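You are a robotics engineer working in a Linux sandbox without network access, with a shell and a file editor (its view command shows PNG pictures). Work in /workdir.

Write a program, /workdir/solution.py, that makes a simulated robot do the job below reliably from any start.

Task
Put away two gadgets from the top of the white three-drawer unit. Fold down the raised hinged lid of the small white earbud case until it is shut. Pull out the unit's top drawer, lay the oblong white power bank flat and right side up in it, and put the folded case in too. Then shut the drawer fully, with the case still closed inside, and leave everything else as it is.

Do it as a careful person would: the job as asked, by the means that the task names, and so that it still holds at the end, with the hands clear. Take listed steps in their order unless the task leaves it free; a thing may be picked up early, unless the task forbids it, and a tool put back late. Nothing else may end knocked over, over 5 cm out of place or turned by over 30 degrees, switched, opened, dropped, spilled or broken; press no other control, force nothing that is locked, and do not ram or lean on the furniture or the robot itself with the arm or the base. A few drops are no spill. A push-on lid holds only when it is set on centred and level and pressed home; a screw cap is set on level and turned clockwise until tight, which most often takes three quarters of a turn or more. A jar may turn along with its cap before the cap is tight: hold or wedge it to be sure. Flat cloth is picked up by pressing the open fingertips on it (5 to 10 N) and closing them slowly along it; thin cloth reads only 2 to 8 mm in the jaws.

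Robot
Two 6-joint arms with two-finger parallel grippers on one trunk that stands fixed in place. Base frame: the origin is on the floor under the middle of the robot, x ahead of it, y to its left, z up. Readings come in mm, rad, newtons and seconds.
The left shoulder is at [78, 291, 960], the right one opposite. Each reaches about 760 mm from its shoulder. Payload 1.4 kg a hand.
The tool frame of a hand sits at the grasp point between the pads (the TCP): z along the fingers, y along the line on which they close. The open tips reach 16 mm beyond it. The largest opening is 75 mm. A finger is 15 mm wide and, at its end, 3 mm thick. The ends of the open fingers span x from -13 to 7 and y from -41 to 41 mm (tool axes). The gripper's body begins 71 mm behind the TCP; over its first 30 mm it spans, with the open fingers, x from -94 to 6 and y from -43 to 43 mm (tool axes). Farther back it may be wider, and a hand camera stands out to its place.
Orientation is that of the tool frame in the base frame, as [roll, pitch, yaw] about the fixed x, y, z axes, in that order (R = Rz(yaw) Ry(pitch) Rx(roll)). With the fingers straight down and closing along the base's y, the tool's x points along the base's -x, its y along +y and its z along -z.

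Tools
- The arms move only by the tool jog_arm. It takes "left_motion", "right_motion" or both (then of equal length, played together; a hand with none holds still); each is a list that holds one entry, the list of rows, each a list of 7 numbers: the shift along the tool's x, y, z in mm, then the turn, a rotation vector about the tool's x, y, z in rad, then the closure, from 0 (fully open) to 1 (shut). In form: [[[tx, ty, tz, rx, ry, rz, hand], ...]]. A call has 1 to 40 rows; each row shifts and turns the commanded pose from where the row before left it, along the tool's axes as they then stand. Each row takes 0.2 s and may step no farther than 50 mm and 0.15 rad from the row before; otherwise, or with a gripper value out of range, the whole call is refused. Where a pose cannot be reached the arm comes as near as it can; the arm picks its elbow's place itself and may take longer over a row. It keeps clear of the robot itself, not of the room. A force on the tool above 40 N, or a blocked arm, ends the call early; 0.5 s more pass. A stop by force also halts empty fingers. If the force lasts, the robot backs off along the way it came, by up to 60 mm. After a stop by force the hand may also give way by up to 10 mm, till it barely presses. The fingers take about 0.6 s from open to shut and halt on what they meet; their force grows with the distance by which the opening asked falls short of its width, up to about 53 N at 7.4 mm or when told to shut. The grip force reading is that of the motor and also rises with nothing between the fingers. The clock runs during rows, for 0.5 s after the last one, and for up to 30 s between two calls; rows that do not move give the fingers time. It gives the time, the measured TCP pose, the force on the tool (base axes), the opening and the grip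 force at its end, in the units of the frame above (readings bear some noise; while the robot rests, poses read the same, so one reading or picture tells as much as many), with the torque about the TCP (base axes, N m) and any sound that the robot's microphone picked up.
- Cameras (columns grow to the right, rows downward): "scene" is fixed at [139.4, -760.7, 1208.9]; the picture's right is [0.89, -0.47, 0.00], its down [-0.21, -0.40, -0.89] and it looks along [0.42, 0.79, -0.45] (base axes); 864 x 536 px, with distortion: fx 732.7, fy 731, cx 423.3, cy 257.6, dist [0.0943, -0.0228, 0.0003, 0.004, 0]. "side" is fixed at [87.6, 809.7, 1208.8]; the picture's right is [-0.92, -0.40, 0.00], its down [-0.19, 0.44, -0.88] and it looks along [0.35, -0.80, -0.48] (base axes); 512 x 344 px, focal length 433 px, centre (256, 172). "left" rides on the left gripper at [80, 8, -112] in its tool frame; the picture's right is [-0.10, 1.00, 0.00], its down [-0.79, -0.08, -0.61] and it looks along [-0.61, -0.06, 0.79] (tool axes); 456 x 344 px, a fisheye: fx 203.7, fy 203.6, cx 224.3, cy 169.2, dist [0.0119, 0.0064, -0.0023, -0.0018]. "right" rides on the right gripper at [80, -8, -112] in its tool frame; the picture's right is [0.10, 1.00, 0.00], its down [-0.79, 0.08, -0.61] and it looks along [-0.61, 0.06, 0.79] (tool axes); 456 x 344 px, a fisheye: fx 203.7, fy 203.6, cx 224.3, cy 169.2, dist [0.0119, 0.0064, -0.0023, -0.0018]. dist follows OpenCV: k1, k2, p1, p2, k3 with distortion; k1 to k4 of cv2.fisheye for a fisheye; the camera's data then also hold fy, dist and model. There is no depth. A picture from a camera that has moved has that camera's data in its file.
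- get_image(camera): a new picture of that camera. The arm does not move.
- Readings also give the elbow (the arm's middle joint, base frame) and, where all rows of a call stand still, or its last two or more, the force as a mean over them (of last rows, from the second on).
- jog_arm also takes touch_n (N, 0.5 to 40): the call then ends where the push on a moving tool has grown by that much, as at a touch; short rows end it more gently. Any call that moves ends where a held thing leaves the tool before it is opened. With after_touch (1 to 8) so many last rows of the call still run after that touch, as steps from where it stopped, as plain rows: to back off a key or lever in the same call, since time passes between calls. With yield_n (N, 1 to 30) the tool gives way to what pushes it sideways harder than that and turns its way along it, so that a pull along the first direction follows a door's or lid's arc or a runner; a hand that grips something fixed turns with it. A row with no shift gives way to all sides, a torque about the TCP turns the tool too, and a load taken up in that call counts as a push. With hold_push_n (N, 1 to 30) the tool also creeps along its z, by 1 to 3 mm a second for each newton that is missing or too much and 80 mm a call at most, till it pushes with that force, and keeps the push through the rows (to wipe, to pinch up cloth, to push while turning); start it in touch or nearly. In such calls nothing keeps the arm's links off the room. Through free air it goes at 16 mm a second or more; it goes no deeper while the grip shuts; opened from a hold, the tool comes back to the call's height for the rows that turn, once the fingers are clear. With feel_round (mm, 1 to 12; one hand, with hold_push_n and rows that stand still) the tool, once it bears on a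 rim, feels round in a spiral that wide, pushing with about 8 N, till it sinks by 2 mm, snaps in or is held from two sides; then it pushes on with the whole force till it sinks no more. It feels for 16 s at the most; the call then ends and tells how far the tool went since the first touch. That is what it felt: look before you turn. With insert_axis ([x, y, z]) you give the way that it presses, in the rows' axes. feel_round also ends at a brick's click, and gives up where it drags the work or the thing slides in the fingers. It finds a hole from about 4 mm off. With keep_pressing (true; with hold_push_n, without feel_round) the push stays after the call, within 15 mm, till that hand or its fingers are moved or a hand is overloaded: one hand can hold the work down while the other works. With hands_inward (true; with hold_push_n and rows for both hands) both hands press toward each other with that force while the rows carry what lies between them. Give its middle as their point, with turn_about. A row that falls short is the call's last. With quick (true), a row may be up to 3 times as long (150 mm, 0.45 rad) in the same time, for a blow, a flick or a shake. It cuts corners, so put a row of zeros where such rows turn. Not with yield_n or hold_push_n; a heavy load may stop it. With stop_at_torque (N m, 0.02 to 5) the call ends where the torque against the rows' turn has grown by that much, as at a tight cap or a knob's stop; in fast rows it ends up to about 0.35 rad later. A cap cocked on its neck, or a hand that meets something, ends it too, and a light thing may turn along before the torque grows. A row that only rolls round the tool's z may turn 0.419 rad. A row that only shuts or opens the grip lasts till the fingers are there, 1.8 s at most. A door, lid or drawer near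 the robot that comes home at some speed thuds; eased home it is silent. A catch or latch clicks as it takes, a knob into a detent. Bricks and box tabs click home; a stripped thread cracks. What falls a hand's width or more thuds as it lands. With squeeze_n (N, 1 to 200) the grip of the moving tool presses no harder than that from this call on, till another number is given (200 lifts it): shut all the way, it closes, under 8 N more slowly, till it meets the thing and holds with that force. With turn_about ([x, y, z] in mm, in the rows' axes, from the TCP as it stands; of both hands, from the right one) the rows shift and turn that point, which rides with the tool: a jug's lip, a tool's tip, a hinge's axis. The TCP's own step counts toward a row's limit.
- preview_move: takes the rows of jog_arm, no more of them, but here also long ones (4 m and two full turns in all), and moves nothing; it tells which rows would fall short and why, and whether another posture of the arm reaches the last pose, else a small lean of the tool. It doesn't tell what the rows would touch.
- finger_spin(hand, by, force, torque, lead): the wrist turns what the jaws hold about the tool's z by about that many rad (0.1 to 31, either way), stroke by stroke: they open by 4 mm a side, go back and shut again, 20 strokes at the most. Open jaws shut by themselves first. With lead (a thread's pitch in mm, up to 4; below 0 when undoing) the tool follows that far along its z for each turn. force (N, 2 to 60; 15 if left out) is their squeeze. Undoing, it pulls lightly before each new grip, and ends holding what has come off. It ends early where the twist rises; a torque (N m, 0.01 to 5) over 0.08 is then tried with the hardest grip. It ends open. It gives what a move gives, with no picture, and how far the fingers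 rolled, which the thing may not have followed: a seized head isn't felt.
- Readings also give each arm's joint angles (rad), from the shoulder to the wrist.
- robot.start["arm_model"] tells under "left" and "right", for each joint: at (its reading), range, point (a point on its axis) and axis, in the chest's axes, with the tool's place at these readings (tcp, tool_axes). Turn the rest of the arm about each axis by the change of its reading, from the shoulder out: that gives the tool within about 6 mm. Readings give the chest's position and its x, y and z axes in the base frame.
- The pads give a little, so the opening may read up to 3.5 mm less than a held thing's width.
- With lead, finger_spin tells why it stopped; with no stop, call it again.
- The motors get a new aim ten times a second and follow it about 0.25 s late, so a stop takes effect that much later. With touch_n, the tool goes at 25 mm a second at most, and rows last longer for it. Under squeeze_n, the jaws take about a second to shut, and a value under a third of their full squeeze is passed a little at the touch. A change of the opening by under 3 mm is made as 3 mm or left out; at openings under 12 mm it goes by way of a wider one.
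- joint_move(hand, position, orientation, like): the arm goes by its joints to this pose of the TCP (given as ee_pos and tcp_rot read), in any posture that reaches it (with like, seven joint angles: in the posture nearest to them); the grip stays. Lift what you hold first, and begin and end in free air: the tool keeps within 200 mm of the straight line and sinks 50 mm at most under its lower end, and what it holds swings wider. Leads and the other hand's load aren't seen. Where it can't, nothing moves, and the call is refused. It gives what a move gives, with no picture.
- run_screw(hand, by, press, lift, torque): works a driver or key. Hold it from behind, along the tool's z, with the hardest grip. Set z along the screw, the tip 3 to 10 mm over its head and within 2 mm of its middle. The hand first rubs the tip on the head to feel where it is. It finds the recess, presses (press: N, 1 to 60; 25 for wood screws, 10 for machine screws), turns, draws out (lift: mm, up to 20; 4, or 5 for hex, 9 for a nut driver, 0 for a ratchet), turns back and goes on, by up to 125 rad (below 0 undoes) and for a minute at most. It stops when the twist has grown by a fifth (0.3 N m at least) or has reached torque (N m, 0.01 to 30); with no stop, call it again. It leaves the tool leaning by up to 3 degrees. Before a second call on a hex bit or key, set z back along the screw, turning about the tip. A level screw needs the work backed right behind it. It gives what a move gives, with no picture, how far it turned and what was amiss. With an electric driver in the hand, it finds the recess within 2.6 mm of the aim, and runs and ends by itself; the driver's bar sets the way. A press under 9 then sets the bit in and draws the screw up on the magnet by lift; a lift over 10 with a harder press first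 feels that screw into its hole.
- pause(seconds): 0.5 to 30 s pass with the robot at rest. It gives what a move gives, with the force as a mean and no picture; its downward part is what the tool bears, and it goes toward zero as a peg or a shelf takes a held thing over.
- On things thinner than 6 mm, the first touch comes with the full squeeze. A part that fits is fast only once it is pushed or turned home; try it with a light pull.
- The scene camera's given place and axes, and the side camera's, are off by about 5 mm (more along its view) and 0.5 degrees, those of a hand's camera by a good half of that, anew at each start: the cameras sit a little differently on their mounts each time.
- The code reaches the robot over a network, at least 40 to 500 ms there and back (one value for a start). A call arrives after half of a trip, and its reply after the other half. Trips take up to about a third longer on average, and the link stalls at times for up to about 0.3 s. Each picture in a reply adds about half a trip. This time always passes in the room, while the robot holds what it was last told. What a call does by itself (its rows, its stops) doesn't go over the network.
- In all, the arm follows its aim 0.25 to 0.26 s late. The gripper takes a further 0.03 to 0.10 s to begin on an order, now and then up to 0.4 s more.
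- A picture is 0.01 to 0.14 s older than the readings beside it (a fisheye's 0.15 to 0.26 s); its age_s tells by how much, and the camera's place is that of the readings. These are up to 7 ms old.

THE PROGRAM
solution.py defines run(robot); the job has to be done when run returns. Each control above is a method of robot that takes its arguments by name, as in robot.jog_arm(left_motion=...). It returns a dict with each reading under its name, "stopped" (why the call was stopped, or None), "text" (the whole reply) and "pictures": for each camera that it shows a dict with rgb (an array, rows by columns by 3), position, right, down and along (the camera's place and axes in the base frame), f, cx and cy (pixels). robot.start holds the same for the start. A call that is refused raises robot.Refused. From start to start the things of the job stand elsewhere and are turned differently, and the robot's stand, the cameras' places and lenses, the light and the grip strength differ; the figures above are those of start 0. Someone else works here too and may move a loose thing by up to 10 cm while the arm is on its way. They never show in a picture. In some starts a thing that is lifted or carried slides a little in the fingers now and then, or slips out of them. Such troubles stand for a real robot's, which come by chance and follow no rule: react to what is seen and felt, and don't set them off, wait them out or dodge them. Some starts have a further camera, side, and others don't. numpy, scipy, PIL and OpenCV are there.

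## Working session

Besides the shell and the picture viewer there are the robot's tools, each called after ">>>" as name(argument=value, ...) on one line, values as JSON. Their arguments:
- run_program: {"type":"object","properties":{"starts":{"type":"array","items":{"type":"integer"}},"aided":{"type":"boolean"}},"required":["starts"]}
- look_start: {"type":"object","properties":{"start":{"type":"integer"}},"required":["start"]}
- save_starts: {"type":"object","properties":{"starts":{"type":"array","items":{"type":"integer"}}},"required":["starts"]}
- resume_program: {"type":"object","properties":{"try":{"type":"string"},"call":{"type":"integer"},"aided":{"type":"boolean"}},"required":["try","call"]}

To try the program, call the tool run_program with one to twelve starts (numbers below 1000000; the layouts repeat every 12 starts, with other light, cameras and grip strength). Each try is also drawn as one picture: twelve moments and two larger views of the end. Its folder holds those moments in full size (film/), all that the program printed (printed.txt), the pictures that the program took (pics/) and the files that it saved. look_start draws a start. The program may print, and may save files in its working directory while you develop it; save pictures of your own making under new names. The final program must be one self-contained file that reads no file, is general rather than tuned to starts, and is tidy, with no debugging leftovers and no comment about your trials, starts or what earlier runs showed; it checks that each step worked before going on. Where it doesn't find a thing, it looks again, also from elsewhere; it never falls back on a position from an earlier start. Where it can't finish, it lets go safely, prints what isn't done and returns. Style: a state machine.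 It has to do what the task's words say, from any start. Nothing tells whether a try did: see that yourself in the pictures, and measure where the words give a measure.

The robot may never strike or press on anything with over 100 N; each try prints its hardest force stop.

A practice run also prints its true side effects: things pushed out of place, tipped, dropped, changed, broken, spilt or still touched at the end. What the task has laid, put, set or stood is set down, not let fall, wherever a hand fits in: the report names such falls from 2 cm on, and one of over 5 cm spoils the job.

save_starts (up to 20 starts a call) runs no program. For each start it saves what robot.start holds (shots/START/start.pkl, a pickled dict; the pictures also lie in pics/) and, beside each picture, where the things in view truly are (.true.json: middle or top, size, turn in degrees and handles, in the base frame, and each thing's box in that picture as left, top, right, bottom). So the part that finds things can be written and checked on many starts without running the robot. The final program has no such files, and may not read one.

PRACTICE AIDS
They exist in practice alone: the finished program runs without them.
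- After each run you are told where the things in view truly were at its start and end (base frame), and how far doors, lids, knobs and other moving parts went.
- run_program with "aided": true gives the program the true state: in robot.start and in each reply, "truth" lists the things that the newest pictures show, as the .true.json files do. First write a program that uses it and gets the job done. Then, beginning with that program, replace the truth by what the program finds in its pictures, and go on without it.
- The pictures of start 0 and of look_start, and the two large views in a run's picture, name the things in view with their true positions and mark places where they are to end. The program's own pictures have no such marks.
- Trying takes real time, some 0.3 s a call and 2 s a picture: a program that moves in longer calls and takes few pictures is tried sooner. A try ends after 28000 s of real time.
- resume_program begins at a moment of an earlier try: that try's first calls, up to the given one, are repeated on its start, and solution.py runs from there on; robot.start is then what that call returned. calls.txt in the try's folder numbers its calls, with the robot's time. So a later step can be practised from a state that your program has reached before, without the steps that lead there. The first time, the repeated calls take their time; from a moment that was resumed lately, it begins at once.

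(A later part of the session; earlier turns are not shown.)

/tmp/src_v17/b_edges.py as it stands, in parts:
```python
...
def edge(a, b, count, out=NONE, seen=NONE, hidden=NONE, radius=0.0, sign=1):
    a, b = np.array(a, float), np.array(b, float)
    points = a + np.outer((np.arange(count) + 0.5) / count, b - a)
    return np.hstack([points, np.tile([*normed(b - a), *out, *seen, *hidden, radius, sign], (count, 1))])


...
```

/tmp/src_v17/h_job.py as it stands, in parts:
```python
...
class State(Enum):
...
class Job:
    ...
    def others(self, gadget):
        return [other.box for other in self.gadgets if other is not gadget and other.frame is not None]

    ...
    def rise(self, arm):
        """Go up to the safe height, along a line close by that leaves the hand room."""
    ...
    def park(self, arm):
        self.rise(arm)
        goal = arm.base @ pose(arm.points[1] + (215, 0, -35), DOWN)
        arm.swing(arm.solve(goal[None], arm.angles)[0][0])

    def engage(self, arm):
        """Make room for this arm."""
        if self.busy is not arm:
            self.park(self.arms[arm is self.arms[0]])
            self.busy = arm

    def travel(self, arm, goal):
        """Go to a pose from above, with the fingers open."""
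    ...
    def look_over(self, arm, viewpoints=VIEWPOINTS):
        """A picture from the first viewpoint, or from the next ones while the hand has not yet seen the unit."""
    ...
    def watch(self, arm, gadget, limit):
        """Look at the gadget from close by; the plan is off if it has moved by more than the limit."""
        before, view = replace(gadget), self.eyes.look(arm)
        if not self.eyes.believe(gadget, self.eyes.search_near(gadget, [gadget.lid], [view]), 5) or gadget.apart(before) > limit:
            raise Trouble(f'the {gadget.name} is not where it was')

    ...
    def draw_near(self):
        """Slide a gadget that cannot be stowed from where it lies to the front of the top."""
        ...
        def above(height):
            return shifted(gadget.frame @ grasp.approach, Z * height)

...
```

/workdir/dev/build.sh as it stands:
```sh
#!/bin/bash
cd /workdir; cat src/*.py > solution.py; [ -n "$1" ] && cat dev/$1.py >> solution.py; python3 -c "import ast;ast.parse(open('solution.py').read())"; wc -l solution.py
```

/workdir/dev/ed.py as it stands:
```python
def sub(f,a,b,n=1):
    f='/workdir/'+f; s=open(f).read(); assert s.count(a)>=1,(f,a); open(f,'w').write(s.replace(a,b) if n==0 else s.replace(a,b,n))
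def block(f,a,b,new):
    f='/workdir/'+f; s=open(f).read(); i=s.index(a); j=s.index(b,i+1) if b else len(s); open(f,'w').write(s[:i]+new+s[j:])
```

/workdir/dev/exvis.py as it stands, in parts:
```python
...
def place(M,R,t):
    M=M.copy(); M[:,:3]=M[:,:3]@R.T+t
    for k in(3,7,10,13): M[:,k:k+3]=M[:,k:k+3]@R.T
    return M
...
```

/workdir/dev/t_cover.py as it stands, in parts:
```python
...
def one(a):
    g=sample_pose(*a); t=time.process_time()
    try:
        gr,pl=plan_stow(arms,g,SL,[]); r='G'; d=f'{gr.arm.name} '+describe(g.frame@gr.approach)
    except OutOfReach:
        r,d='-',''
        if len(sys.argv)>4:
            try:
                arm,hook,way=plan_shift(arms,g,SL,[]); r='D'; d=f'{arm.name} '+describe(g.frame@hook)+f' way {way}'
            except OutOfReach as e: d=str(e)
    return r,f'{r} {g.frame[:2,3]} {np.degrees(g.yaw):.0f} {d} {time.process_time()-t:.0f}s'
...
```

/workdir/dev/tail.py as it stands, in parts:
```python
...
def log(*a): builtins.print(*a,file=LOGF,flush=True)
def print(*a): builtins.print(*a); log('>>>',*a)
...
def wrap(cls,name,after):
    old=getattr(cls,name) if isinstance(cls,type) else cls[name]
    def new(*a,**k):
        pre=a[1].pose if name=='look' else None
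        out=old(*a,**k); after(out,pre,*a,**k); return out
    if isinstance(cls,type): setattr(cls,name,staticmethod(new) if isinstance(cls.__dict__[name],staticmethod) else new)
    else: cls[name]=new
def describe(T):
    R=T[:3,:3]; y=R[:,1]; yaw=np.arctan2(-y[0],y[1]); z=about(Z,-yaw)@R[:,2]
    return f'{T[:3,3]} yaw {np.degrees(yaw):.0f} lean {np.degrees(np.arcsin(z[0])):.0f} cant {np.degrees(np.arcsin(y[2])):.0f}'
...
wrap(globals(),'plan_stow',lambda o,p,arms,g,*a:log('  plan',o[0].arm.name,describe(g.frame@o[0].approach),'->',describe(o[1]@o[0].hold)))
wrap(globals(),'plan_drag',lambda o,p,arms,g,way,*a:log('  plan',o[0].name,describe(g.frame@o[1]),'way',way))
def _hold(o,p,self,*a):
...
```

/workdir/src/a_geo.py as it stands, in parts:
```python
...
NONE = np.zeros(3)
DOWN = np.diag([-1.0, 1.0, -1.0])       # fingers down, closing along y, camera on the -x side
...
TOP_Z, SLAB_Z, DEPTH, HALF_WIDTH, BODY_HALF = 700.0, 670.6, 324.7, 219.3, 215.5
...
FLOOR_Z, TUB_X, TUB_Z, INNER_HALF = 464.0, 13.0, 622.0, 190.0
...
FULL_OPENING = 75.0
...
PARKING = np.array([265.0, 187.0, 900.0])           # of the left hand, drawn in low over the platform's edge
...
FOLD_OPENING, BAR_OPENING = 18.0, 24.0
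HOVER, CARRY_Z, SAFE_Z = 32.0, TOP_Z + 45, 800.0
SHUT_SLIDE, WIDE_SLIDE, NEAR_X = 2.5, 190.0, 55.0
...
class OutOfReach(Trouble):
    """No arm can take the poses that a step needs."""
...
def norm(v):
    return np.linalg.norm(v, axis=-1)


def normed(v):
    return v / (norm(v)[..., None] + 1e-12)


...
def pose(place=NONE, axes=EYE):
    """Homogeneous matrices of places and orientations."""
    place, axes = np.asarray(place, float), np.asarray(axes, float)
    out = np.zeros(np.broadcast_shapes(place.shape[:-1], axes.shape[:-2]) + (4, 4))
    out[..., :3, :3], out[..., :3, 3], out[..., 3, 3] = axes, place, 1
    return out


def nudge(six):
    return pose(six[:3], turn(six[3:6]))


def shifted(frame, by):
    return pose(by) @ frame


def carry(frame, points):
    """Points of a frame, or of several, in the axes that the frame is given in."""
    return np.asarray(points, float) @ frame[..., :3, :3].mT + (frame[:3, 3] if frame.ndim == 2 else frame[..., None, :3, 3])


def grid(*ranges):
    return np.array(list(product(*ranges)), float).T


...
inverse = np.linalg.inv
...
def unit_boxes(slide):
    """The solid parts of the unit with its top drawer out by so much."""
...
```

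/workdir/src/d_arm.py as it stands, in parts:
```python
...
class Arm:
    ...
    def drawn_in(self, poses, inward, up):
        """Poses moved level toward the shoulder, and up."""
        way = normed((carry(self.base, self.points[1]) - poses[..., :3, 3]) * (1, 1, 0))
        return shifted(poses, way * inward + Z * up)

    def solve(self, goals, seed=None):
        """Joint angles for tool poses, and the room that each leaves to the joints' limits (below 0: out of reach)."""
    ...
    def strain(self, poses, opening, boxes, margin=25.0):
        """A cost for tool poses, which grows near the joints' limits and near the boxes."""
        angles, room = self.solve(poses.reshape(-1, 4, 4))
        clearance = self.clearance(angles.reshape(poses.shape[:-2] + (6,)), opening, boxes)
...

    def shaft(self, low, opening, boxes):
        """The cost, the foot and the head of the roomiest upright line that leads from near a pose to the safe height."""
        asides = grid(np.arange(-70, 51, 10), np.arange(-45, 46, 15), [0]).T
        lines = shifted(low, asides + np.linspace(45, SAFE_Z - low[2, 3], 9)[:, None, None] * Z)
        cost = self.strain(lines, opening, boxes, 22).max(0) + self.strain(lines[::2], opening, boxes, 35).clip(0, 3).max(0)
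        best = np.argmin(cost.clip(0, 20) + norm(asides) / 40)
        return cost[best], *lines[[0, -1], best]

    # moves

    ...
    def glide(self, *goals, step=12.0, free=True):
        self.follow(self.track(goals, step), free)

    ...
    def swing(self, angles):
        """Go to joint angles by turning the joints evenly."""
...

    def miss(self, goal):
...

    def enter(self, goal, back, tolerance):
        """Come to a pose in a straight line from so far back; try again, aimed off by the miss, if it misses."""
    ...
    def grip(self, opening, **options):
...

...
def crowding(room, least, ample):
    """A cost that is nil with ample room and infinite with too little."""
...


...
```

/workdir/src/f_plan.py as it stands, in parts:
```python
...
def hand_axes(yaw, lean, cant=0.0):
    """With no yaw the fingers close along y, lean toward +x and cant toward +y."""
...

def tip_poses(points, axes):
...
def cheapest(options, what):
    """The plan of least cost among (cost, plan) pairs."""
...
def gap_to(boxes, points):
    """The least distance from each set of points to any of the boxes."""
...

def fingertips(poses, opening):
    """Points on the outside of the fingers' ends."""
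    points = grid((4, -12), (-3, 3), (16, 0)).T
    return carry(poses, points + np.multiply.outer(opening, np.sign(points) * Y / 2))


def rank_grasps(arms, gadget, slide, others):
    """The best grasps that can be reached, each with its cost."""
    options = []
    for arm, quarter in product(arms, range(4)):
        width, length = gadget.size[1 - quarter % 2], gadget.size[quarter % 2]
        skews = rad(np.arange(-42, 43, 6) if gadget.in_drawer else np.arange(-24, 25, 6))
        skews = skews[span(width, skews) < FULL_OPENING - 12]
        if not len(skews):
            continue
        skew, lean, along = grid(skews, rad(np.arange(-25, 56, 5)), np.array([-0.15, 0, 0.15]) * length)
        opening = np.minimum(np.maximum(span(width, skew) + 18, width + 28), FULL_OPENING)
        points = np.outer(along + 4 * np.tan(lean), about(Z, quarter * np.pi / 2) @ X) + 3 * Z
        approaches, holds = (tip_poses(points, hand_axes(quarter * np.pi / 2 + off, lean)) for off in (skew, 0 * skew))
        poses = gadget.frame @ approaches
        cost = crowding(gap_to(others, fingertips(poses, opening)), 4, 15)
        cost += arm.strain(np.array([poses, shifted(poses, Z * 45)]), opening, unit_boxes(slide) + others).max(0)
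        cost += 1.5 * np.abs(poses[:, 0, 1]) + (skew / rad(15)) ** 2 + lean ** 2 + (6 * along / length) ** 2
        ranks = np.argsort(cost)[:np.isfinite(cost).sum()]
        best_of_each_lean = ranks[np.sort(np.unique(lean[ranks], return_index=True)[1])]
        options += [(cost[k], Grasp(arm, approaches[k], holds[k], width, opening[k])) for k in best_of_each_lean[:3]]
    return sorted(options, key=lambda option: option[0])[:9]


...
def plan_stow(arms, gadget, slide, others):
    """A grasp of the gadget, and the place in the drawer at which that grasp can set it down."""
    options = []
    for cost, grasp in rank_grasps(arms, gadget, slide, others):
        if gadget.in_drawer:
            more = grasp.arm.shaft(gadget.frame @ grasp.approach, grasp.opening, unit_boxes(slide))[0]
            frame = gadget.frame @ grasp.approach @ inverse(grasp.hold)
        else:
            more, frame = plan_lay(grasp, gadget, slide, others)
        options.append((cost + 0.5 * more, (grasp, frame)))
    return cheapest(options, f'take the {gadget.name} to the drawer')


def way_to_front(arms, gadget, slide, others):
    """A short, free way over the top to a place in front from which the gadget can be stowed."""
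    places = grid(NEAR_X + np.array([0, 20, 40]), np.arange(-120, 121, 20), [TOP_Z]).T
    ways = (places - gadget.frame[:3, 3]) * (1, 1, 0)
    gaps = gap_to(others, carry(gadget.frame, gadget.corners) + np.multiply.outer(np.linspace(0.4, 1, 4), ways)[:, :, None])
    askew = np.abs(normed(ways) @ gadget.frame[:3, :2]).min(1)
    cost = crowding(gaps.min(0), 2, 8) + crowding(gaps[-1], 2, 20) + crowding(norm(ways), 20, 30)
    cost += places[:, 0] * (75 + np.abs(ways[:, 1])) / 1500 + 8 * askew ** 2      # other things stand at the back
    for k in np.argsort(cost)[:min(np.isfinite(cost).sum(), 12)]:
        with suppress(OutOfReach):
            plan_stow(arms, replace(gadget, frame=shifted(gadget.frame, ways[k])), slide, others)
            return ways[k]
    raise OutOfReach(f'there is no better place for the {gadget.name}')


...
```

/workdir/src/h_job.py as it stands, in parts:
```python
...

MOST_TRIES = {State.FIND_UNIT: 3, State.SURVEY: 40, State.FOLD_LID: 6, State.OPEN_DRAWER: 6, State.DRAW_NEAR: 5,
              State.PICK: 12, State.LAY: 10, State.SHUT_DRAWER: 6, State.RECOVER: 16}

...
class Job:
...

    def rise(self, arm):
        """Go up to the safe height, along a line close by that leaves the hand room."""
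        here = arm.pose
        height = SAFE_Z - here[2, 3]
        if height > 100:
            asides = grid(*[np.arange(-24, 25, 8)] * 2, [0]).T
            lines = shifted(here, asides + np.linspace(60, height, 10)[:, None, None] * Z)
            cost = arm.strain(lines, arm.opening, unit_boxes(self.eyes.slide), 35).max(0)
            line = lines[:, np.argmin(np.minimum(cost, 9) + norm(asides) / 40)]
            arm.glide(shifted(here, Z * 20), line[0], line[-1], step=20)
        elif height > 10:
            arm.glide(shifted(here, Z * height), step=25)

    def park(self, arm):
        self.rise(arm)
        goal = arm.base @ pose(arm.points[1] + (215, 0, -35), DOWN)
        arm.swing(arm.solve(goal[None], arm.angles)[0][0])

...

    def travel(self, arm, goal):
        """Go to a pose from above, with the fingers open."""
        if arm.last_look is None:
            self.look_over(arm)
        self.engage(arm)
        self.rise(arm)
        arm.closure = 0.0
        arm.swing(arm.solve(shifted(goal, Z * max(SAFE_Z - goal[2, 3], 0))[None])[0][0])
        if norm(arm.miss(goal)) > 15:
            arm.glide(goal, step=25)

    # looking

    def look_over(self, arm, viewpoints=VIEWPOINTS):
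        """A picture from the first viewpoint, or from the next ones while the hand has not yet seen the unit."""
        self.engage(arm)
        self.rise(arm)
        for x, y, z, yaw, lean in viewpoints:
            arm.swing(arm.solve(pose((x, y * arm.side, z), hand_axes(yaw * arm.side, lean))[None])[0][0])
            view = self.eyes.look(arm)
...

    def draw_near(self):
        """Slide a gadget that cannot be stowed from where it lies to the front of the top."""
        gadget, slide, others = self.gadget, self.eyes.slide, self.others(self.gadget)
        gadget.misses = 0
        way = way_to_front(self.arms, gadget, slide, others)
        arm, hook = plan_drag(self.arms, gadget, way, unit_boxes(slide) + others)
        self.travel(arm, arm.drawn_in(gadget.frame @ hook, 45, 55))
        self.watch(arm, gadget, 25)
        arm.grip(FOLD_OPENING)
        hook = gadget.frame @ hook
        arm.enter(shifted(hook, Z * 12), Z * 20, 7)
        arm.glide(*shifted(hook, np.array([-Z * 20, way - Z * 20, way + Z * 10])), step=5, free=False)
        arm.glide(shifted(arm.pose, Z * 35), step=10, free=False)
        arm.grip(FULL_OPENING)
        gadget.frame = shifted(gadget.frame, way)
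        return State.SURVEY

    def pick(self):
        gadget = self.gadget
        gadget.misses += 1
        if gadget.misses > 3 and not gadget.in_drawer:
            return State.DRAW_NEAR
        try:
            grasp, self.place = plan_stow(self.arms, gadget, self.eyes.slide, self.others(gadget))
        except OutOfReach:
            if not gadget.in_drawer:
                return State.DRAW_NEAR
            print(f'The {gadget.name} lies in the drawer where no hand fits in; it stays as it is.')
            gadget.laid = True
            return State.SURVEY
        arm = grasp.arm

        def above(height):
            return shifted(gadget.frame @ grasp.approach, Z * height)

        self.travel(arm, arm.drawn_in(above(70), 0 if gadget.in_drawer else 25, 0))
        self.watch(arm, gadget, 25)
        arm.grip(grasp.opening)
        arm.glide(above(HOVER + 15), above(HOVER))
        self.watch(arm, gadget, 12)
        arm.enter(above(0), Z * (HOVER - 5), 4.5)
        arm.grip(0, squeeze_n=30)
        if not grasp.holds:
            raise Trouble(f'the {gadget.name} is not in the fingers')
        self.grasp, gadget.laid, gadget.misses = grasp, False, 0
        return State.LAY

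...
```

```bash
cd /workdir; cat > /tmp/e2.py <<'E'
import sys; sys.path.insert(0,'dev')
from ed import *
D='src/d_arm.py'; P='src/f_plan.py'; J='src/h_job.py'; G='src/a_geo.py'
block(D,'    def shaft(','    # moves','''    def shaft(self, low, opening, boxes):
        """The cost, the foot and the head of a roomy upright line that leads from beside a pose to the safe height."""
        asides = grid(np.arange(-70, 51, 10), np.arange(-45, 46, 15), [0]).T
        lines = shifted(low, asides + np.linspace(0, SAFE_Z - low[2, 3], 9)[:, None, None] * Z)
        cost = self.strain(lines, opening, boxes, 28).max(0)
        best = np.argmin(np.minimum(cost, 20) + norm(asides) / 40)
        return cost[best], *lines[[0, -1], best]

''')
sub(P,'''            more = grasp.arm.shaft(gadget.frame @ grasp.approach, grasp.opening, unit_boxes(slide))[0]
            frame = gadget.frame @ grasp.approach @ inverse(grasp.hold)
''','''            tool = gadget.frame @ grasp.approach
            more = grasp.arm.shaft(shifted(tool, Z * HIGH_HOVER), grasp.opening, unit_boxes(slide))[0]
            frame = tool @ inverse(grasp.hold)
''')
sub(P,'shifted(poses, Z * 45)]','shifted(poses, Z * (HIGH_HOVER if gadget.in_drawer else 45))]')
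sub(G,'HOVER, CARRY_Z, SAFE_Z = 32.0,','HOVER, HIGH_HOVER, CARRY_Z, SAFE_Z = 32.0, 70.0,')
block(P,'def way_to_front(',None,'''def ways_to_better_places(gadget, slide, others):
    """Short, free ways along which the gadget could be slid to where the arms reach well, the best first."""
    if gadget.in_drawer:
        places = grid(-slide / 2 + np.arange(-20, 41, 20), np.arange(-75, 76, 25), [FLOOR_Z]).T
    else:
        places = grid(NEAR_X + np.array([0, 20, 40]), np.arange(-120, 121, 20), [TOP_Z]).T
    ways = (places - gadget.frame[:3, 3]) * (1, 1, 0)
    gaps = gap_to(others, carry(gadget.frame, gadget.corners) + np.multiply.outer(np.linspace(0.4, 1, 4), ways)[:, :, None])
    askew = np.abs(normed(ways) @ gadget.frame[:3, :2]).min(1)
    cost = crowding(gaps.min(0), 2, 8) + crowding(gaps[-1], 2, 20) + crowding(norm(ways), 20, 30) + 8 * askew ** 2
    if gadget.in_drawer:
        cost += norm(ways) / 100 + np.abs(places[:, 1]) / 50
    else:
        cost += places[:, 0] * (75 + np.abs(ways[:, 1])) / 1500     # other things stand at the back
    return ways[np.argsort(cost)[:min(np.isfinite(cost).sum(), 12)]]


def plan_drag(arms, gadget, way, slide, others):
    """The arm, its opening, and its tool's pose in the gadget's frame with the fingertips hooked over the rear edge."""
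    across = np.abs(way @ gadget.frame[:3, :2]).argmax()
    rear, side = -np.sign(way @ gadget.frame[:3, across]) * gadget.frame[:3, across], gadget.frame[:3, 1 - across]
    if gadget.in_drawer:
        opening, ranges = 0.0, (np.arange(-165, 181, 15), np.arange(-20, 41, 10), np.arange(-30, 31, 15), (4, 9))
    else:
        opening, ranges = FOLD_OPENING, (np.arange(-90, 91, 15), np.arange(10, 51, 5), [0], (-18, -10, -4, 3, 10))
    yaw, lean, cant, beyond, aside = grid(*map(rad, ranges[:3]), ranges[3], (-0.3, 0, 0.3))
    poses = tip_poses(NONE, hand_axes(yaw, lean, cant))
    behind = gadget.size[across] / 2 + beyond - (fingertips(poses, opening)[:, ::2] @ rear).min(1)
    places = np.outer(behind, rear) + np.outer(aside * gadget.size[1 - across], side)
    poses, options = shifted(poses, places + carry(gadget.frame, Z * (gadget.size[2] - 6))), []
    boxes, path = unit_boxes(slide) + others, np.array([shifted(poses, Z * 30), poses, shifted(poses, way)])
    for arm in arms:
        cost = arm.strain(path, opening, boxes, 18).max(0) + crowding(gap_to(boxes, fingertips(poses, opening)), 2, 5)
        cost += lean ** 2 + cant ** 2 - beyond / 3 + 6 * np.abs(aside)
        cost -= 2 * np.cos(yaw - np.arctan2(rear[1], rear[0])) * (opening > 0)
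        hook = poses[cost.argmin()]
        if gadget.in_drawer and np.isfinite(cost.min()):
            cost += arm.shaft(shifted(hook, Z * 55), opening, boxes)[0]
        options.append((cost.min(), (arm, opening, inverse(gadget.frame) @ hook)))
    return cheapest(options, f'reach behind the {gadget.name}')


def plan_shift(arms, gadget, slide, others):
    """A way to a place from which the gadget can be stowed, and how to drag it there."""
    for way in ways_to_better_places(gadget, slide, others):
        with suppress(OutOfReach):
            plan_stow(arms, replace(gadget, frame=shifted(gadget.frame, way)), slide, others)
            return way, *plan_drag(arms, gadget, way, slide, others)
    raise OutOfReach(f'no arm can move the {gadget.name} to a better place')
''')
sub(P,"grid((4, -12), (-3, 3), (16, 0)).T","grid((7, -6), (-3, 3), (16, 0)).T")
sub('dev/t_cover.py',"arm,hook,way=plan_shift","way,arm,op,hook=plan_shift")
E
python3 /tmp/e2.py; export OMP_NUM_THREADS=1 OPENBLAS_NUM_THREADS=1; time python3 dev/t_cover.py 0 212 40 d
```

```text
  D [-131.2  -59.4] 78 left [-137.4  -83.9  487.9] yaw -90 lean 30 cant 0 way [ 5.2 59.4  0. ] 4s
  - [-144.1 -116.1] 93 no arm can move the bank to a better place 8s
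  D [-42.1  85.5] 66 left [-37.4 107.9 486.3] yaw 60 lean 40 cant -15 way [-43.9 -85.5   0. ] 5s
  D [-144.2  -14.2] 109 left [-183.7  -22.8  484.8] yaw -90 lean 40 cant -30 way [18.2 14.2  0. ] 14s
  D [-61.7 -93.7] 126 left [ -52.7 -107.4  486.3] yaw -75 lean 40 cant 15 way [-44.3  93.7   0. ] 9s
  D [-39.4  -8. ] 100 left [  4.7   1.7 485.7] yaw -60 lean 30 cant 30 way [-66.6 -17.    0. ] 5s
  D [-25.7  -7.7] 103 left [ 16.8   5.1 484.8] yaw 45 lean 40 cant -30 way [-60.3 -17.3   0. ] 4s
  - [-14.   56.4] 99 no arm can move the bank to a better place 18s
  D [-31.   20.5] 22 left [ -6.5  34.4 485.9] yaw -120 lean 0 cant 30 way [-35.  -20.5   0. ] 5s
  - [-121.6  -26.8] 93 no arm can move the bank to a better place 8s
  D [-13.4  18.3] 17 left [ 11.   29.2 485. ] yaw -135 lean -10 cant 30 way [-52.6 -18.3   0. ] 5s
  D [-50.   18.8] 68 left [-43.4  50.4 487.3] yaw -45 lean 30 cant 15 way [-16.  -43.8   0. ] 5s
  D [-162.6   20.1] 168 left [-175.6   58.1  485.2] yaw 75 lean -20 cant 15 way [ 36.6 -20.1   0. ] 16s
  - [-161.   -48.7] 161 no arm can move the bank to a better place 42s
  D [-20.5 -21. ] 168 left [ -5.1 -24.4 486.2] yaw -90 lean 20 cant 30 way [-65.5  21.    0. ] 4s
bank Counter({'G': 25, 'D': 11, '-': 4})
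  D [-89.6 -64. ] 147 left [-115.   -92.7  494.8] yaw -75 lean 40 cant 0 way [23.6 39.   0. ] 4s
  D [-144.1 -116.1] 93 right [-142.1 -156.9  496.5] yaw 90 lean 10 cant 0 way [ 18.1 116.1   0. ] 4s
  D [-42.1  85.5] 66 left [-35.2 112.9 494.3] yaw 60 lean 40 cant -15 way [-43.9 -85.5   0. ] 4s
  D [-152.6   28.1] 19 left [-174.4   69.7  494.5] yaw 75 lean -10 cant 15 way [ 26.6 -53.1   0. ] 4s
  D [-160.7  -77.1] 149 left [-166.7 -113.2  494.3] yaw -90 lean 40 cant -15 way [34.7 27.1  0. ] 42s
  D [-98.1  58.4] 108 right [-111.1   85.2  494.8] yaw 75 lean 40 cant 0 way [ 12.1 -58.4   0. ] 4s
  D [-39.4  -8. ] 100 left [ -7.6  -0.5 493.7] yaw -60 lean 30 cant 30 way [-46.6 -17.    0. ] 5s
  D [-25.7  -7.7] 103 left [ 11.2   4.1 493. ] yaw -135 lean -10 cant 30 way [-60.3 -17.3   0. ] 5s
  - [-14.   56.4] 99 no arm can move the case to a better place 38s
  D [-31.   20.5] 22 left [ -3.   33.6 493. ] yaw -120 lean -10 cant 30 way [-35.  -20.5   0. ] 5s
  D [-13.4  18.3] 17 left [  9.6  28.4 492.8] yaw 45 lean 40 cant -30 way [-52.6 -18.3   0. ] 5s
  D [-50.   18.8] 68 left [-41.9  54.4 494.2] yaw -75 lean 10 cant 30 way [-16.  -43.8   0. ] 5s
  D [-162.6   20.1] 168 left [-166.6  -19.5  493.2] yaw 75 lean -20 cant 15 way [36.6 54.9  0. ] 42s
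  D [-161.   -48.7] 161 left [-159.1  -88.   495.3] yaw -75 lean 30 cant -15 way [35.  48.7  0. ] 4s
  D [-50.5 -59.8] 12 right [-47.2 -99.4 495.3] yaw -60 lean 30 cant 15 way [-15.5  59.8   0. ] 5s
  D [-20.5 -21. ] 168 left [  4.7 -26.  493.7] yaw -75 lean 30 cant 30 way [-65.5  21.    0. ] 5s
case Counter({'G': 24, 'D': 15, '-': 1})
real	3m55.862s
user	5m59.868s
sys	0m7.630s
```

```bash
cd /workdir; cat > /tmp/e3.py <<'E'
import sys; sys.path.insert(0,'dev')
from ed import *
D='src/d_arm.py'; P='src/f_plan.py'; J='src/h_job.py'; G='src/a_geo.py'
block(D,'    def shaft(','    # moves','''    def shaft(self, low, boxes):
        """The cost, the foot and the head of a roomy upright line that leads from beside a pose to the safe height."""
        asides = grid(np.arange(-70, 51, 10), np.arange(-60, 61, 15), [0]).T
        lines = shifted(low, asides + np.linspace(0, SAFE_Z - low[2, 3], 9)[:, None, None] * Z)
        cost = self.strain(lines, FULL_OPENING, boxes).max(0)
        best = np.argmin(np.minimum(cost, 20) + norm(asides) / 40)
        return cost[best], *lines[[0, -1], best]

''')
sub(P,'shifted(tool, Z * HIGH_HOVER), grasp.opening, unit_boxes','shifted(tool, Z * HIGH_HOVER), unit_boxes')
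block(P,'def fingertips(','def rank_grasps(','''def fingertips(poses, opening):
    """Points on the outside of the fingers, first those at their very ends."""
    points = np.array([(x, y, z) for x, z in ((7, 16), (-6, 16), (7, 0), (-17, 0)) for y in (-3, 3)], float)
    return carry(poses, points + np.multiply.outer(opening, np.sign(points) * Y / 2))


''')
block(P,'def ways_to_better_places(',None,'''def ways_to_better_places(gadget, slide, others):
    """Short, free ways along which the gadget could be slid to where the arms reach well, each with its cost."""
    if gadget.in_drawer:
        places = grid(-slide / 2 + np.arange(-20, 41, 20), np.arange(-75, 76, 25), [FLOOR_Z]).T
    else:
        places = grid(NEAR_X + np.array([0, 20, 40]), np.arange(-120, 121, 20), [TOP_Z]).T
    ways = (places - gadget.frame[:3, 3]) * (1, 1, 0)
    gaps = gap_to(others, carry(gadget.frame, gadget.corners) + np.multiply.outer(np.linspace(0.4, 1, 4), ways)[:, :, None])
    askew = np.abs(normed(ways) @ gadget.frame[:3, :2]).min(1)
    cost = crowding(gaps.min(0), 2, 8) + crowding(gaps[-1], 2, 20) + crowding(norm(ways), 20, 30) + 8 * askew ** 2
    if gadget.in_drawer:
        cost += norm(ways) / 100 + np.abs(places[:, 1]) / 50
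    else:
        cost += places[:, 0] * (75 + np.abs(ways[:, 1])) / 1500     # other things stand at the back
    return [(cost[k], ways[k]) for k in np.argsort(cost)[:min(np.isfinite(cost).sum(), 10)]]


@dataclass
class Drag:
    arm: Arm
    opening: float
    hook: np.ndarray        # the tool's pose in the gadget's frame, the fingertips over its rear edge
    way: np.ndarray
    end: np.ndarray         # the gadget's frame afterwards


def plan_drag(arms, gadget, way, aside, slide, others):
    """How to slide the gadget along the way, pushing so far off its middle, to where it can be stowed."""
    across = np.abs(way @ gadget.frame[:3, :2]).argmax()
    rear = -np.sign(way @ gadget.frame[:3, across]) * gadget.frame[:3, across]
    lever = aside * gadget.size[1 - across] * np.cross(Z, rear)
    spin = np.clip(np.cross(lever, way) / (lever @ lever + 24 ** 2), -0.8, 0.8)
    end = shifted(gadget.frame @ nudge(np.r_[NONE, spin]), way - np.cross(spin, lever))
    plan_stow(arms, replace(gadget, frame=end), slide, others)
    if gadget.in_drawer:
        opening, ranges = 0.0, (np.arange(-165, 181, 15), np.arange(-20, 41, 10), np.arange(-30, 31, 15), (4, 9))
    else:
        opening, ranges = FOLD_OPENING, (np.arange(-90, 91, 15), np.arange(10, 51, 5), [0], (-18, -10, -4, 3, 10))
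    yaw, lean, cant, beyond = grid(*map(rad, ranges[:3]), ranges[3])
    poses = tip_poses(carry(gadget.frame, Z * (gadget.size[2] - 6)) + lever, hand_axes(yaw, lean, cant))
    behind = ((fingertips(poses, opening)[:, :4] - gadget.frame[:3, 3]) @ rear).min(1) - gadget.size[across] / 2
    poses, boxes, options = shifted(poses, np.outer(beyond - behind, rear)), unit_boxes(slide) + others, []
    for arm in arms:
        cost = arm.strain(np.array([shifted(poses, by) for by in (Z * 30, NONE, way)]), opening, boxes, 18).max(0)
        cost += crowding(gap_to(boxes, fingertips(poses, opening)), 2, 5) + lean ** 2 + cant ** 2 - beyond / 3
        cost -= 2 * np.cos(yaw - np.arctan2(rear[1], rear[0])) * (opening > 0)
        hook = poses[cost.argmin()]
        if gadget.in_drawer and np.isfinite(cost.min()):
            cost += arm.shaft(shifted(hook, Z * 55), boxes)[0]
        options.append((cost.min(), Drag(arm, opening, inverse(gadget.frame) @ hook, way, end)))
    return cheapest(options, f'reach behind the {gadget.name}')


def plan_shift(arms, gadget, slide, others):
    """The best drag that brings the gadget within reach."""
    choices = product(ways_to_better_places(gadget, slide, others), (0, -0.3, 0.3))
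    for (_, way), aside in sorted(choices, key=lambda choice: choice[0][0] + 6 * abs(choice[1])):
        with suppress(OutOfReach):
            return plan_drag(arms, gadget, way, aside, slide, others)
    raise OutOfReach(f'no arm can move the {gadget.name} to a better place')
''')
block(J,'    def rise(','    def park(','''    def rise(self, arm):
        """Go up to the safe height, along a line close by that leaves the hand room."""
        here = arm.pose
        if SAFE_Z - here[2, 3] > 100:
            arm.glide(shifted(here, Z * 20), *arm.shaft(shifted(here, Z * 50), unit_boxes(self.eyes.slide))[1:], step=20)
        elif SAFE_Z - here[2, 3] > 10:
            arm.glide(shifted(here, Z * (SAFE_Z - here[2, 3])), step=25)

''')
sub(J,'''        goal = arm.base @ pose(arm.points[1] + (215, 0, -35), DOWN)
''','''        goal = arm.base @ pose(PARKING * (1, arm.side, 1), DOWN)
''')
block(J,'    def travel(','    # looking','''    def travel(self, arm, goal):
        """Go to a pose from above, with the fingers open; deep in the drawer, to the nearest one that leaves room."""
        if arm.last_look is None:
            self.look_over(arm)
        self.engage(arm)
        self.rise(arm)
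        if goal[2, 3] < TUB_Z:
            goal = arm.shaft(goal, unit_boxes(self.eyes.slide))[1]
        arm.closure = 0.0
        arm.swing(arm.solve(shifted(goal, Z * max(SAFE_Z - goal[2, 3], 0))[None])[0][0])
        if norm(arm.miss(goal)) > 15:
            arm.glide(goal, step=25)

''')
block(J,'    def draw_near(','        def above(height)','''    def draw_near(self):
        """Slide a gadget that cannot be picked up where it lies to a better place."""
        gadget = self.gadget
        gadget.misses = 0
        try:
            drag = plan_shift(self.arms, gadget, self.eyes.slide, self.others(gadget))
        except OutOfReach:
            if not gadget.in_drawer:
                raise
            print(f'Not done: setting the {gadget.name} down. It has fallen into the drawer where no hand fits in.')
            gadget.laid = True
            return State.SURVEY
        arm = drag.arm
        inward, dip = (0, gadget.size[2] - 8) if gadget.in_drawer else (45, 20)
        self.travel(arm, arm.drawn_in(gadget.frame @ drag.hook, inward, 55))
        self.watch(arm, gadget, 25)
        arm.grip(drag.opening)
        hook = gadget.frame @ drag.hook
        arm.enter(shifted(hook, Z * 12), Z * 20, 7)
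        arm.glide(*shifted(hook, np.array([-Z * dip, drag.way - Z * dip, 0.9 * drag.way + Z * 10])), step=5, free=False)
        arm.glide(shifted(arm.pose, Z * 25), step=10, free=False)
        self.rise(arm)
        arm.grip(FULL_OPENING)
        gadget.frame = drag.end
        return State.SURVEY

    def pick(self):
        gadget = self.gadget
        gadget.misses += 1
        if gadget.misses > 3:
            return State.DRAW_NEAR
        try:
            grasp, self.place = plan_stow(self.arms, gadget, self.eyes.slide, self.others(gadget))
        except OutOfReach:
            return State.DRAW_NEAR
        arm = grasp.arm

''')
sub(J,'arm.drawn_in(above(70),','arm.drawn_in(above(HIGH_HOVER),')
sub(J,'State.DRAW_NEAR: 5,\n              State.PICK: 12,','State.DRAW_NEAR: 9,\n              State.PICK: 18,')
sub('dev/t_cover.py',"way,arm,op,hook=plan_shift(arms,g,SL,[]);","dr=plan_shift(arms,g,SL,[]); way,arm,hook=dr.way,dr.arm,dr.hook;")
sub('dev/t_cover.py',"f' way {way}'","f' way {way} end {dr.end[:2,3]} {np.degrees(np.arctan2(dr.end[1,0],dr.end[0,0])):.0f}'")
sub('dev/tail.py',"wrap(globals(),'plan_drag',lambda o,p,arms,g,way,*a:log('  plan',o[0].name,describe(g.frame@o[1]),'way',way))","wrap(globals(),'plan_shift',lambda o,p,arms,g,*a:log('  drag',o.arm.name,describe(g.frame@o.hook),'way',o.way,'end',o.end[:2,3],round(np.degrees(np.arctan2(o.end[1,0],o.end[0,0])))))")
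E
python3 /tmp/e3.py; export OMP_NUM_THREADS=1 OPENBLAS_NUM_THREADS=1; time python3 dev/t_cover.py 0 212 40 d
```

```text
  D [-131.2  -59.4] 78 left [-137.4  -83.9  487.9] yaw -90 lean 30 cant 0 way [ 5.2 59.4  0. ] end [-126.    0.] 78 2s
  D [-144.1 -116.1] 93 left [-119.1 -137.2  486.8] yaw -75 lean 40 cant 0 way [ 18.1 116.1   0. ] end [-125.   -20.4] 139 11s
  D [-42.1  85.5] 66 left [-37.4 107.9 486.3] yaw 60 lean 40 cant -15 way [-43.9 -85.5   0. ] end [-86.   0.] 66 3s
  D [-144.2  -14.2] 109 left [-151.5   23.6  485.7] yaw 75 lean -20 cant 0 way [ 18.2 -35.8   0. ] end [-126.  -50.] 109 8s
  - [-160.7  -77.1] 149 no arm can move the bank to a better place 50s
  D [-61.7 -93.7] 126 left [ -52.7 -107.4  486.3] yaw -75 lean 40 cant 15 way [-44.3  93.7   0. ] end [-106.    0.] 126 5s
  D [-39.4  -8. ] 100 left [  4.7   1.7 485.7] yaw -60 lean 30 cant 30 way [-66.6 -17.    0. ] end [-106.  -25.] 100 3s
  D [-25.7  -7.7] 103 left [ 16.8   5.1 484.8] yaw 45 lean 40 cant -30 way [-60.3 -17.3   0. ] end [-86. -25.] 103 3s
  - [-14.   56.4] 99 no arm can move the bank to a better place 51s
  D [-31.   20.5] 22 left [ -6.5  34.4 485.9] yaw -120 lean 0 cant 30 way [-35.  -20.5   0. ] end [-66.   0.] 22 2s
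  D [-121.6  -26.8] 93 left [-142.4  -52.3  487.3] yaw -75 lean 30 cant -15 way [-4.4 26.8  0. ] end [-125.1  -14.3] 61 8s
  D [-13.4  18.3] 17 left [ 11.   29.2 485. ] yaw -135 lean -10 cant 30 way [-52.6 -18.3   0. ] end [-66.   0.] 17 3s
  D [-50.   18.8] 68 left [ -7.7   0.  486.2] yaw -90 lean 20 cant 30 way [-56.    6.2   0. ] end [-106.   25.] 68 5s
  - [-162.6   20.1] 168 no arm can move the bank to a better place 53s
  - [-161.   -48.7] 161 no arm can move the bank to a better place 50s
  D [-20.5 -21. ] 168 left [ -5.1 -24.4 486.2] yaw -90 lean 20 cant 30 way [-65.5  21.    0. ] end [-86.   0.] 168 2s
bank Counter({'G': 24, 'D': 12, '-': 4})
  D [-89.6 -64. ] 147 left [-115.   -92.7  494.8] yaw -75 lean 40 cant 0 way [23.6 39.   0. ] end [-66. -25.] 147 2s
  D [-144.1 -116.1] 93 right [-142.1 -156.9  496.5] yaw 90 lean 10 cant 0 way [ 18.1 116.1   0. ] end [-126.    0.] 93 2s
  D [-42.1  85.5] 66 left [-35.2 112.9 494.3] yaw 60 lean 40 cant -15 way [-43.9 -85.5   0. ] end [-86.   0.] 66 2s
  D [-152.6   28.1] 19 right [-153.3   69.6  493.7] yaw -75 lean -20 cant 0 way [ 26.6 -53.1   0. ] end [-129.6  -14.6] -27 18s
  - [-160.7  -77.1] 149 no arm can move the case to a better place 50s
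  D [-98.1  58.4] 108 right [-111.1   85.2  494.8] yaw 75 lean 40 cant 0 way [ 12.1 -58.4   0. ] end [-86.   0.] 108 2s
  D [-39.4  -8. ] 100 left [ -7.6  -0.5 493.7] yaw -60 lean 30 cant 30 way [-46.6 -17.    0. ] end [-86. -25.] 100 2s
  D [-25.7  -7.7] 103 left [ 11.2   4.1 493. ] yaw -135 lean -10 cant 30 way [-60.3 -17.3   0. ] end [-86. -25.] 103 2s
  D [-14.   56.4] 99 left [ 14.1  48.5 492.8] yaw 45 lean 40 cant -30 way [-52.   -6.4   0. ] end [-55.1  51.7] 53 15s
  D [-31.   20.5] 22 left [ -3.   33.6 493. ] yaw -120 lean -10 cant 30 way [-35.  -20.5   0. ] end [-66.   0.] 22 2s
  D [-13.4  18.3] 17 left [  9.6  28.4 492.8] yaw 45 lean 40 cant -30 way [-52.6 -18.3   0. ] end [-66.   0.] 17 2s
  D [-50.   18.8] 68 left [-41.9  54.4 494.2] yaw -75 lean 10 cant 30 way [-16.  -43.8   0. ] end [-66. -25.] 68 2s
  - [-162.6   20.1] 168 no arm can move the case to a better place 47s
  D [-161.   -48.7] 161 left [-159.1  -88.   495.3] yaw -75 lean 30 cant -15 way [35.  48.7  0. ] end [-129.6  -10.4] -153 22s
  D [-50.5 -59.8] 12 left [-47.9 -94.5 493.7] yaw -105 lean 30 cant 30 way [-15.5  59.8   0. ] end [-66.   0.] 12 3s
  D [-20.5 -21. ] 168 left [  4.7 -26.  493.7] yaw -75 lean 30 cant 30 way [-65.5  21.    0. ] end [-86.   0.] 168 3s
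case Counter({'G': 24, 'D': 14, '-': 2})
real	5m18.230s
user	7m44.519s
sys	0m11.167s
```

```bash
cd /workdir; dev/build.sh tail
```

```text
1506 solution.py
```

>>> resume_program(try="017_start30", call=102, aided=true)

```text
start 30: the program ran to its end; ended at 681 s after 209 calls; force stops 0; side effects: none; picture: runs/019_start30/film.png
truly, at the start (base frame, mm): earbud case lid middle [619.0, -40.0, 741.0], turned to 100.0 degrees (shut 0.0, open 100.0); white unit top drawer middle [625.0, 31.0, 531.0], slid to 12.0 (shut 0.0, open 240.0); white power bank middle [600.0, 80.0, 707.0], turned -90.0 degrees; white unit top drawer top [688.0, 35.0, 464.0], turned -87.0 degrees; earbud case middle [590.0, -40.0, 709.0], turned -90.0 degrees; microphone arm lower link middle [671.0, -211.0, 990.0], turned to -0.0 degrees (shut -10.0, open 25.0); microphone arm swivel middle [665.0, -209.0, 788.0], turned to 0.0 degrees (shut -50.0, open 35.0)
truly, at the end (base frame, mm): earbud case lid middle [616.0, -85.0, 485.0], turned to -0.0 degrees (shut 0.0, open 100.0); white unit top drawer middle [637.0, 32.0, 531.0], slid to -0.0 (shut 0.0, open 240.0); white power bank middle [647.0, -7.0, 471.0], turned 116.0 degrees; white unit top drawer top [700.0, 36.0, 464.0], turned -87.0 degrees; earbud case middle [616.0, -85.0, 473.0], turned -30.0 degrees; microphone arm lower link middle [671.0, -211.0, 990.0], turned to -0.0 degrees (shut -10.0, open 25.0); microphone arm swivel middle [665.0, -209.0, 788.0], turned to 0.0 degrees (shut -50.0, open 35.0)
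truly, parts that move: earbud case lid turns from 0 (shut) to 100 (open) degrees: 100 at the start, -0 to 100 on the way, -0 at the end; white unit top drawer slides from 0 (shut) to 240 (open) mm: 12 at the start, -0 to 240 on the way, -0 at the end; microphone arm lower link turns from -10 (shut) to 25 (open) degrees: -0 at the start, -0 to -0 on the way, -0 at the end; microphone arm swivel turns from -50 (shut) to 35 (open) degrees: 0 at the start, 0 to 0 on the way, 0 at the end; audio interface mute key slides from 0 (shut) to 2 (open) mm: -0 at the start, -0 to -0 on the way, -0 at the end; audio interface monitor knob turns from 0 (shut) to 270 (open) degrees: 180 at the start, 180 to 180 on the way, 180 at the end; white unit middle drawer slides from 0 (shut) to 240 (open) mm: 0 at the start, 0 to 0 on the way, 0 at the end; white unit bottom drawer slides from 0 (shut) to 240 (open) mm: 0 at the start, 0 to 0 on the way, 0 at the end
Not done: setting the earbud case down. It has fallen into the drawer where no hand fits in.
SHUT_DRAWER: the left hand does not get to its place
SHUT_DRAWER: the right hand does not get to its place
SHUT_DRAWER: the left hand does not get to its place
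```

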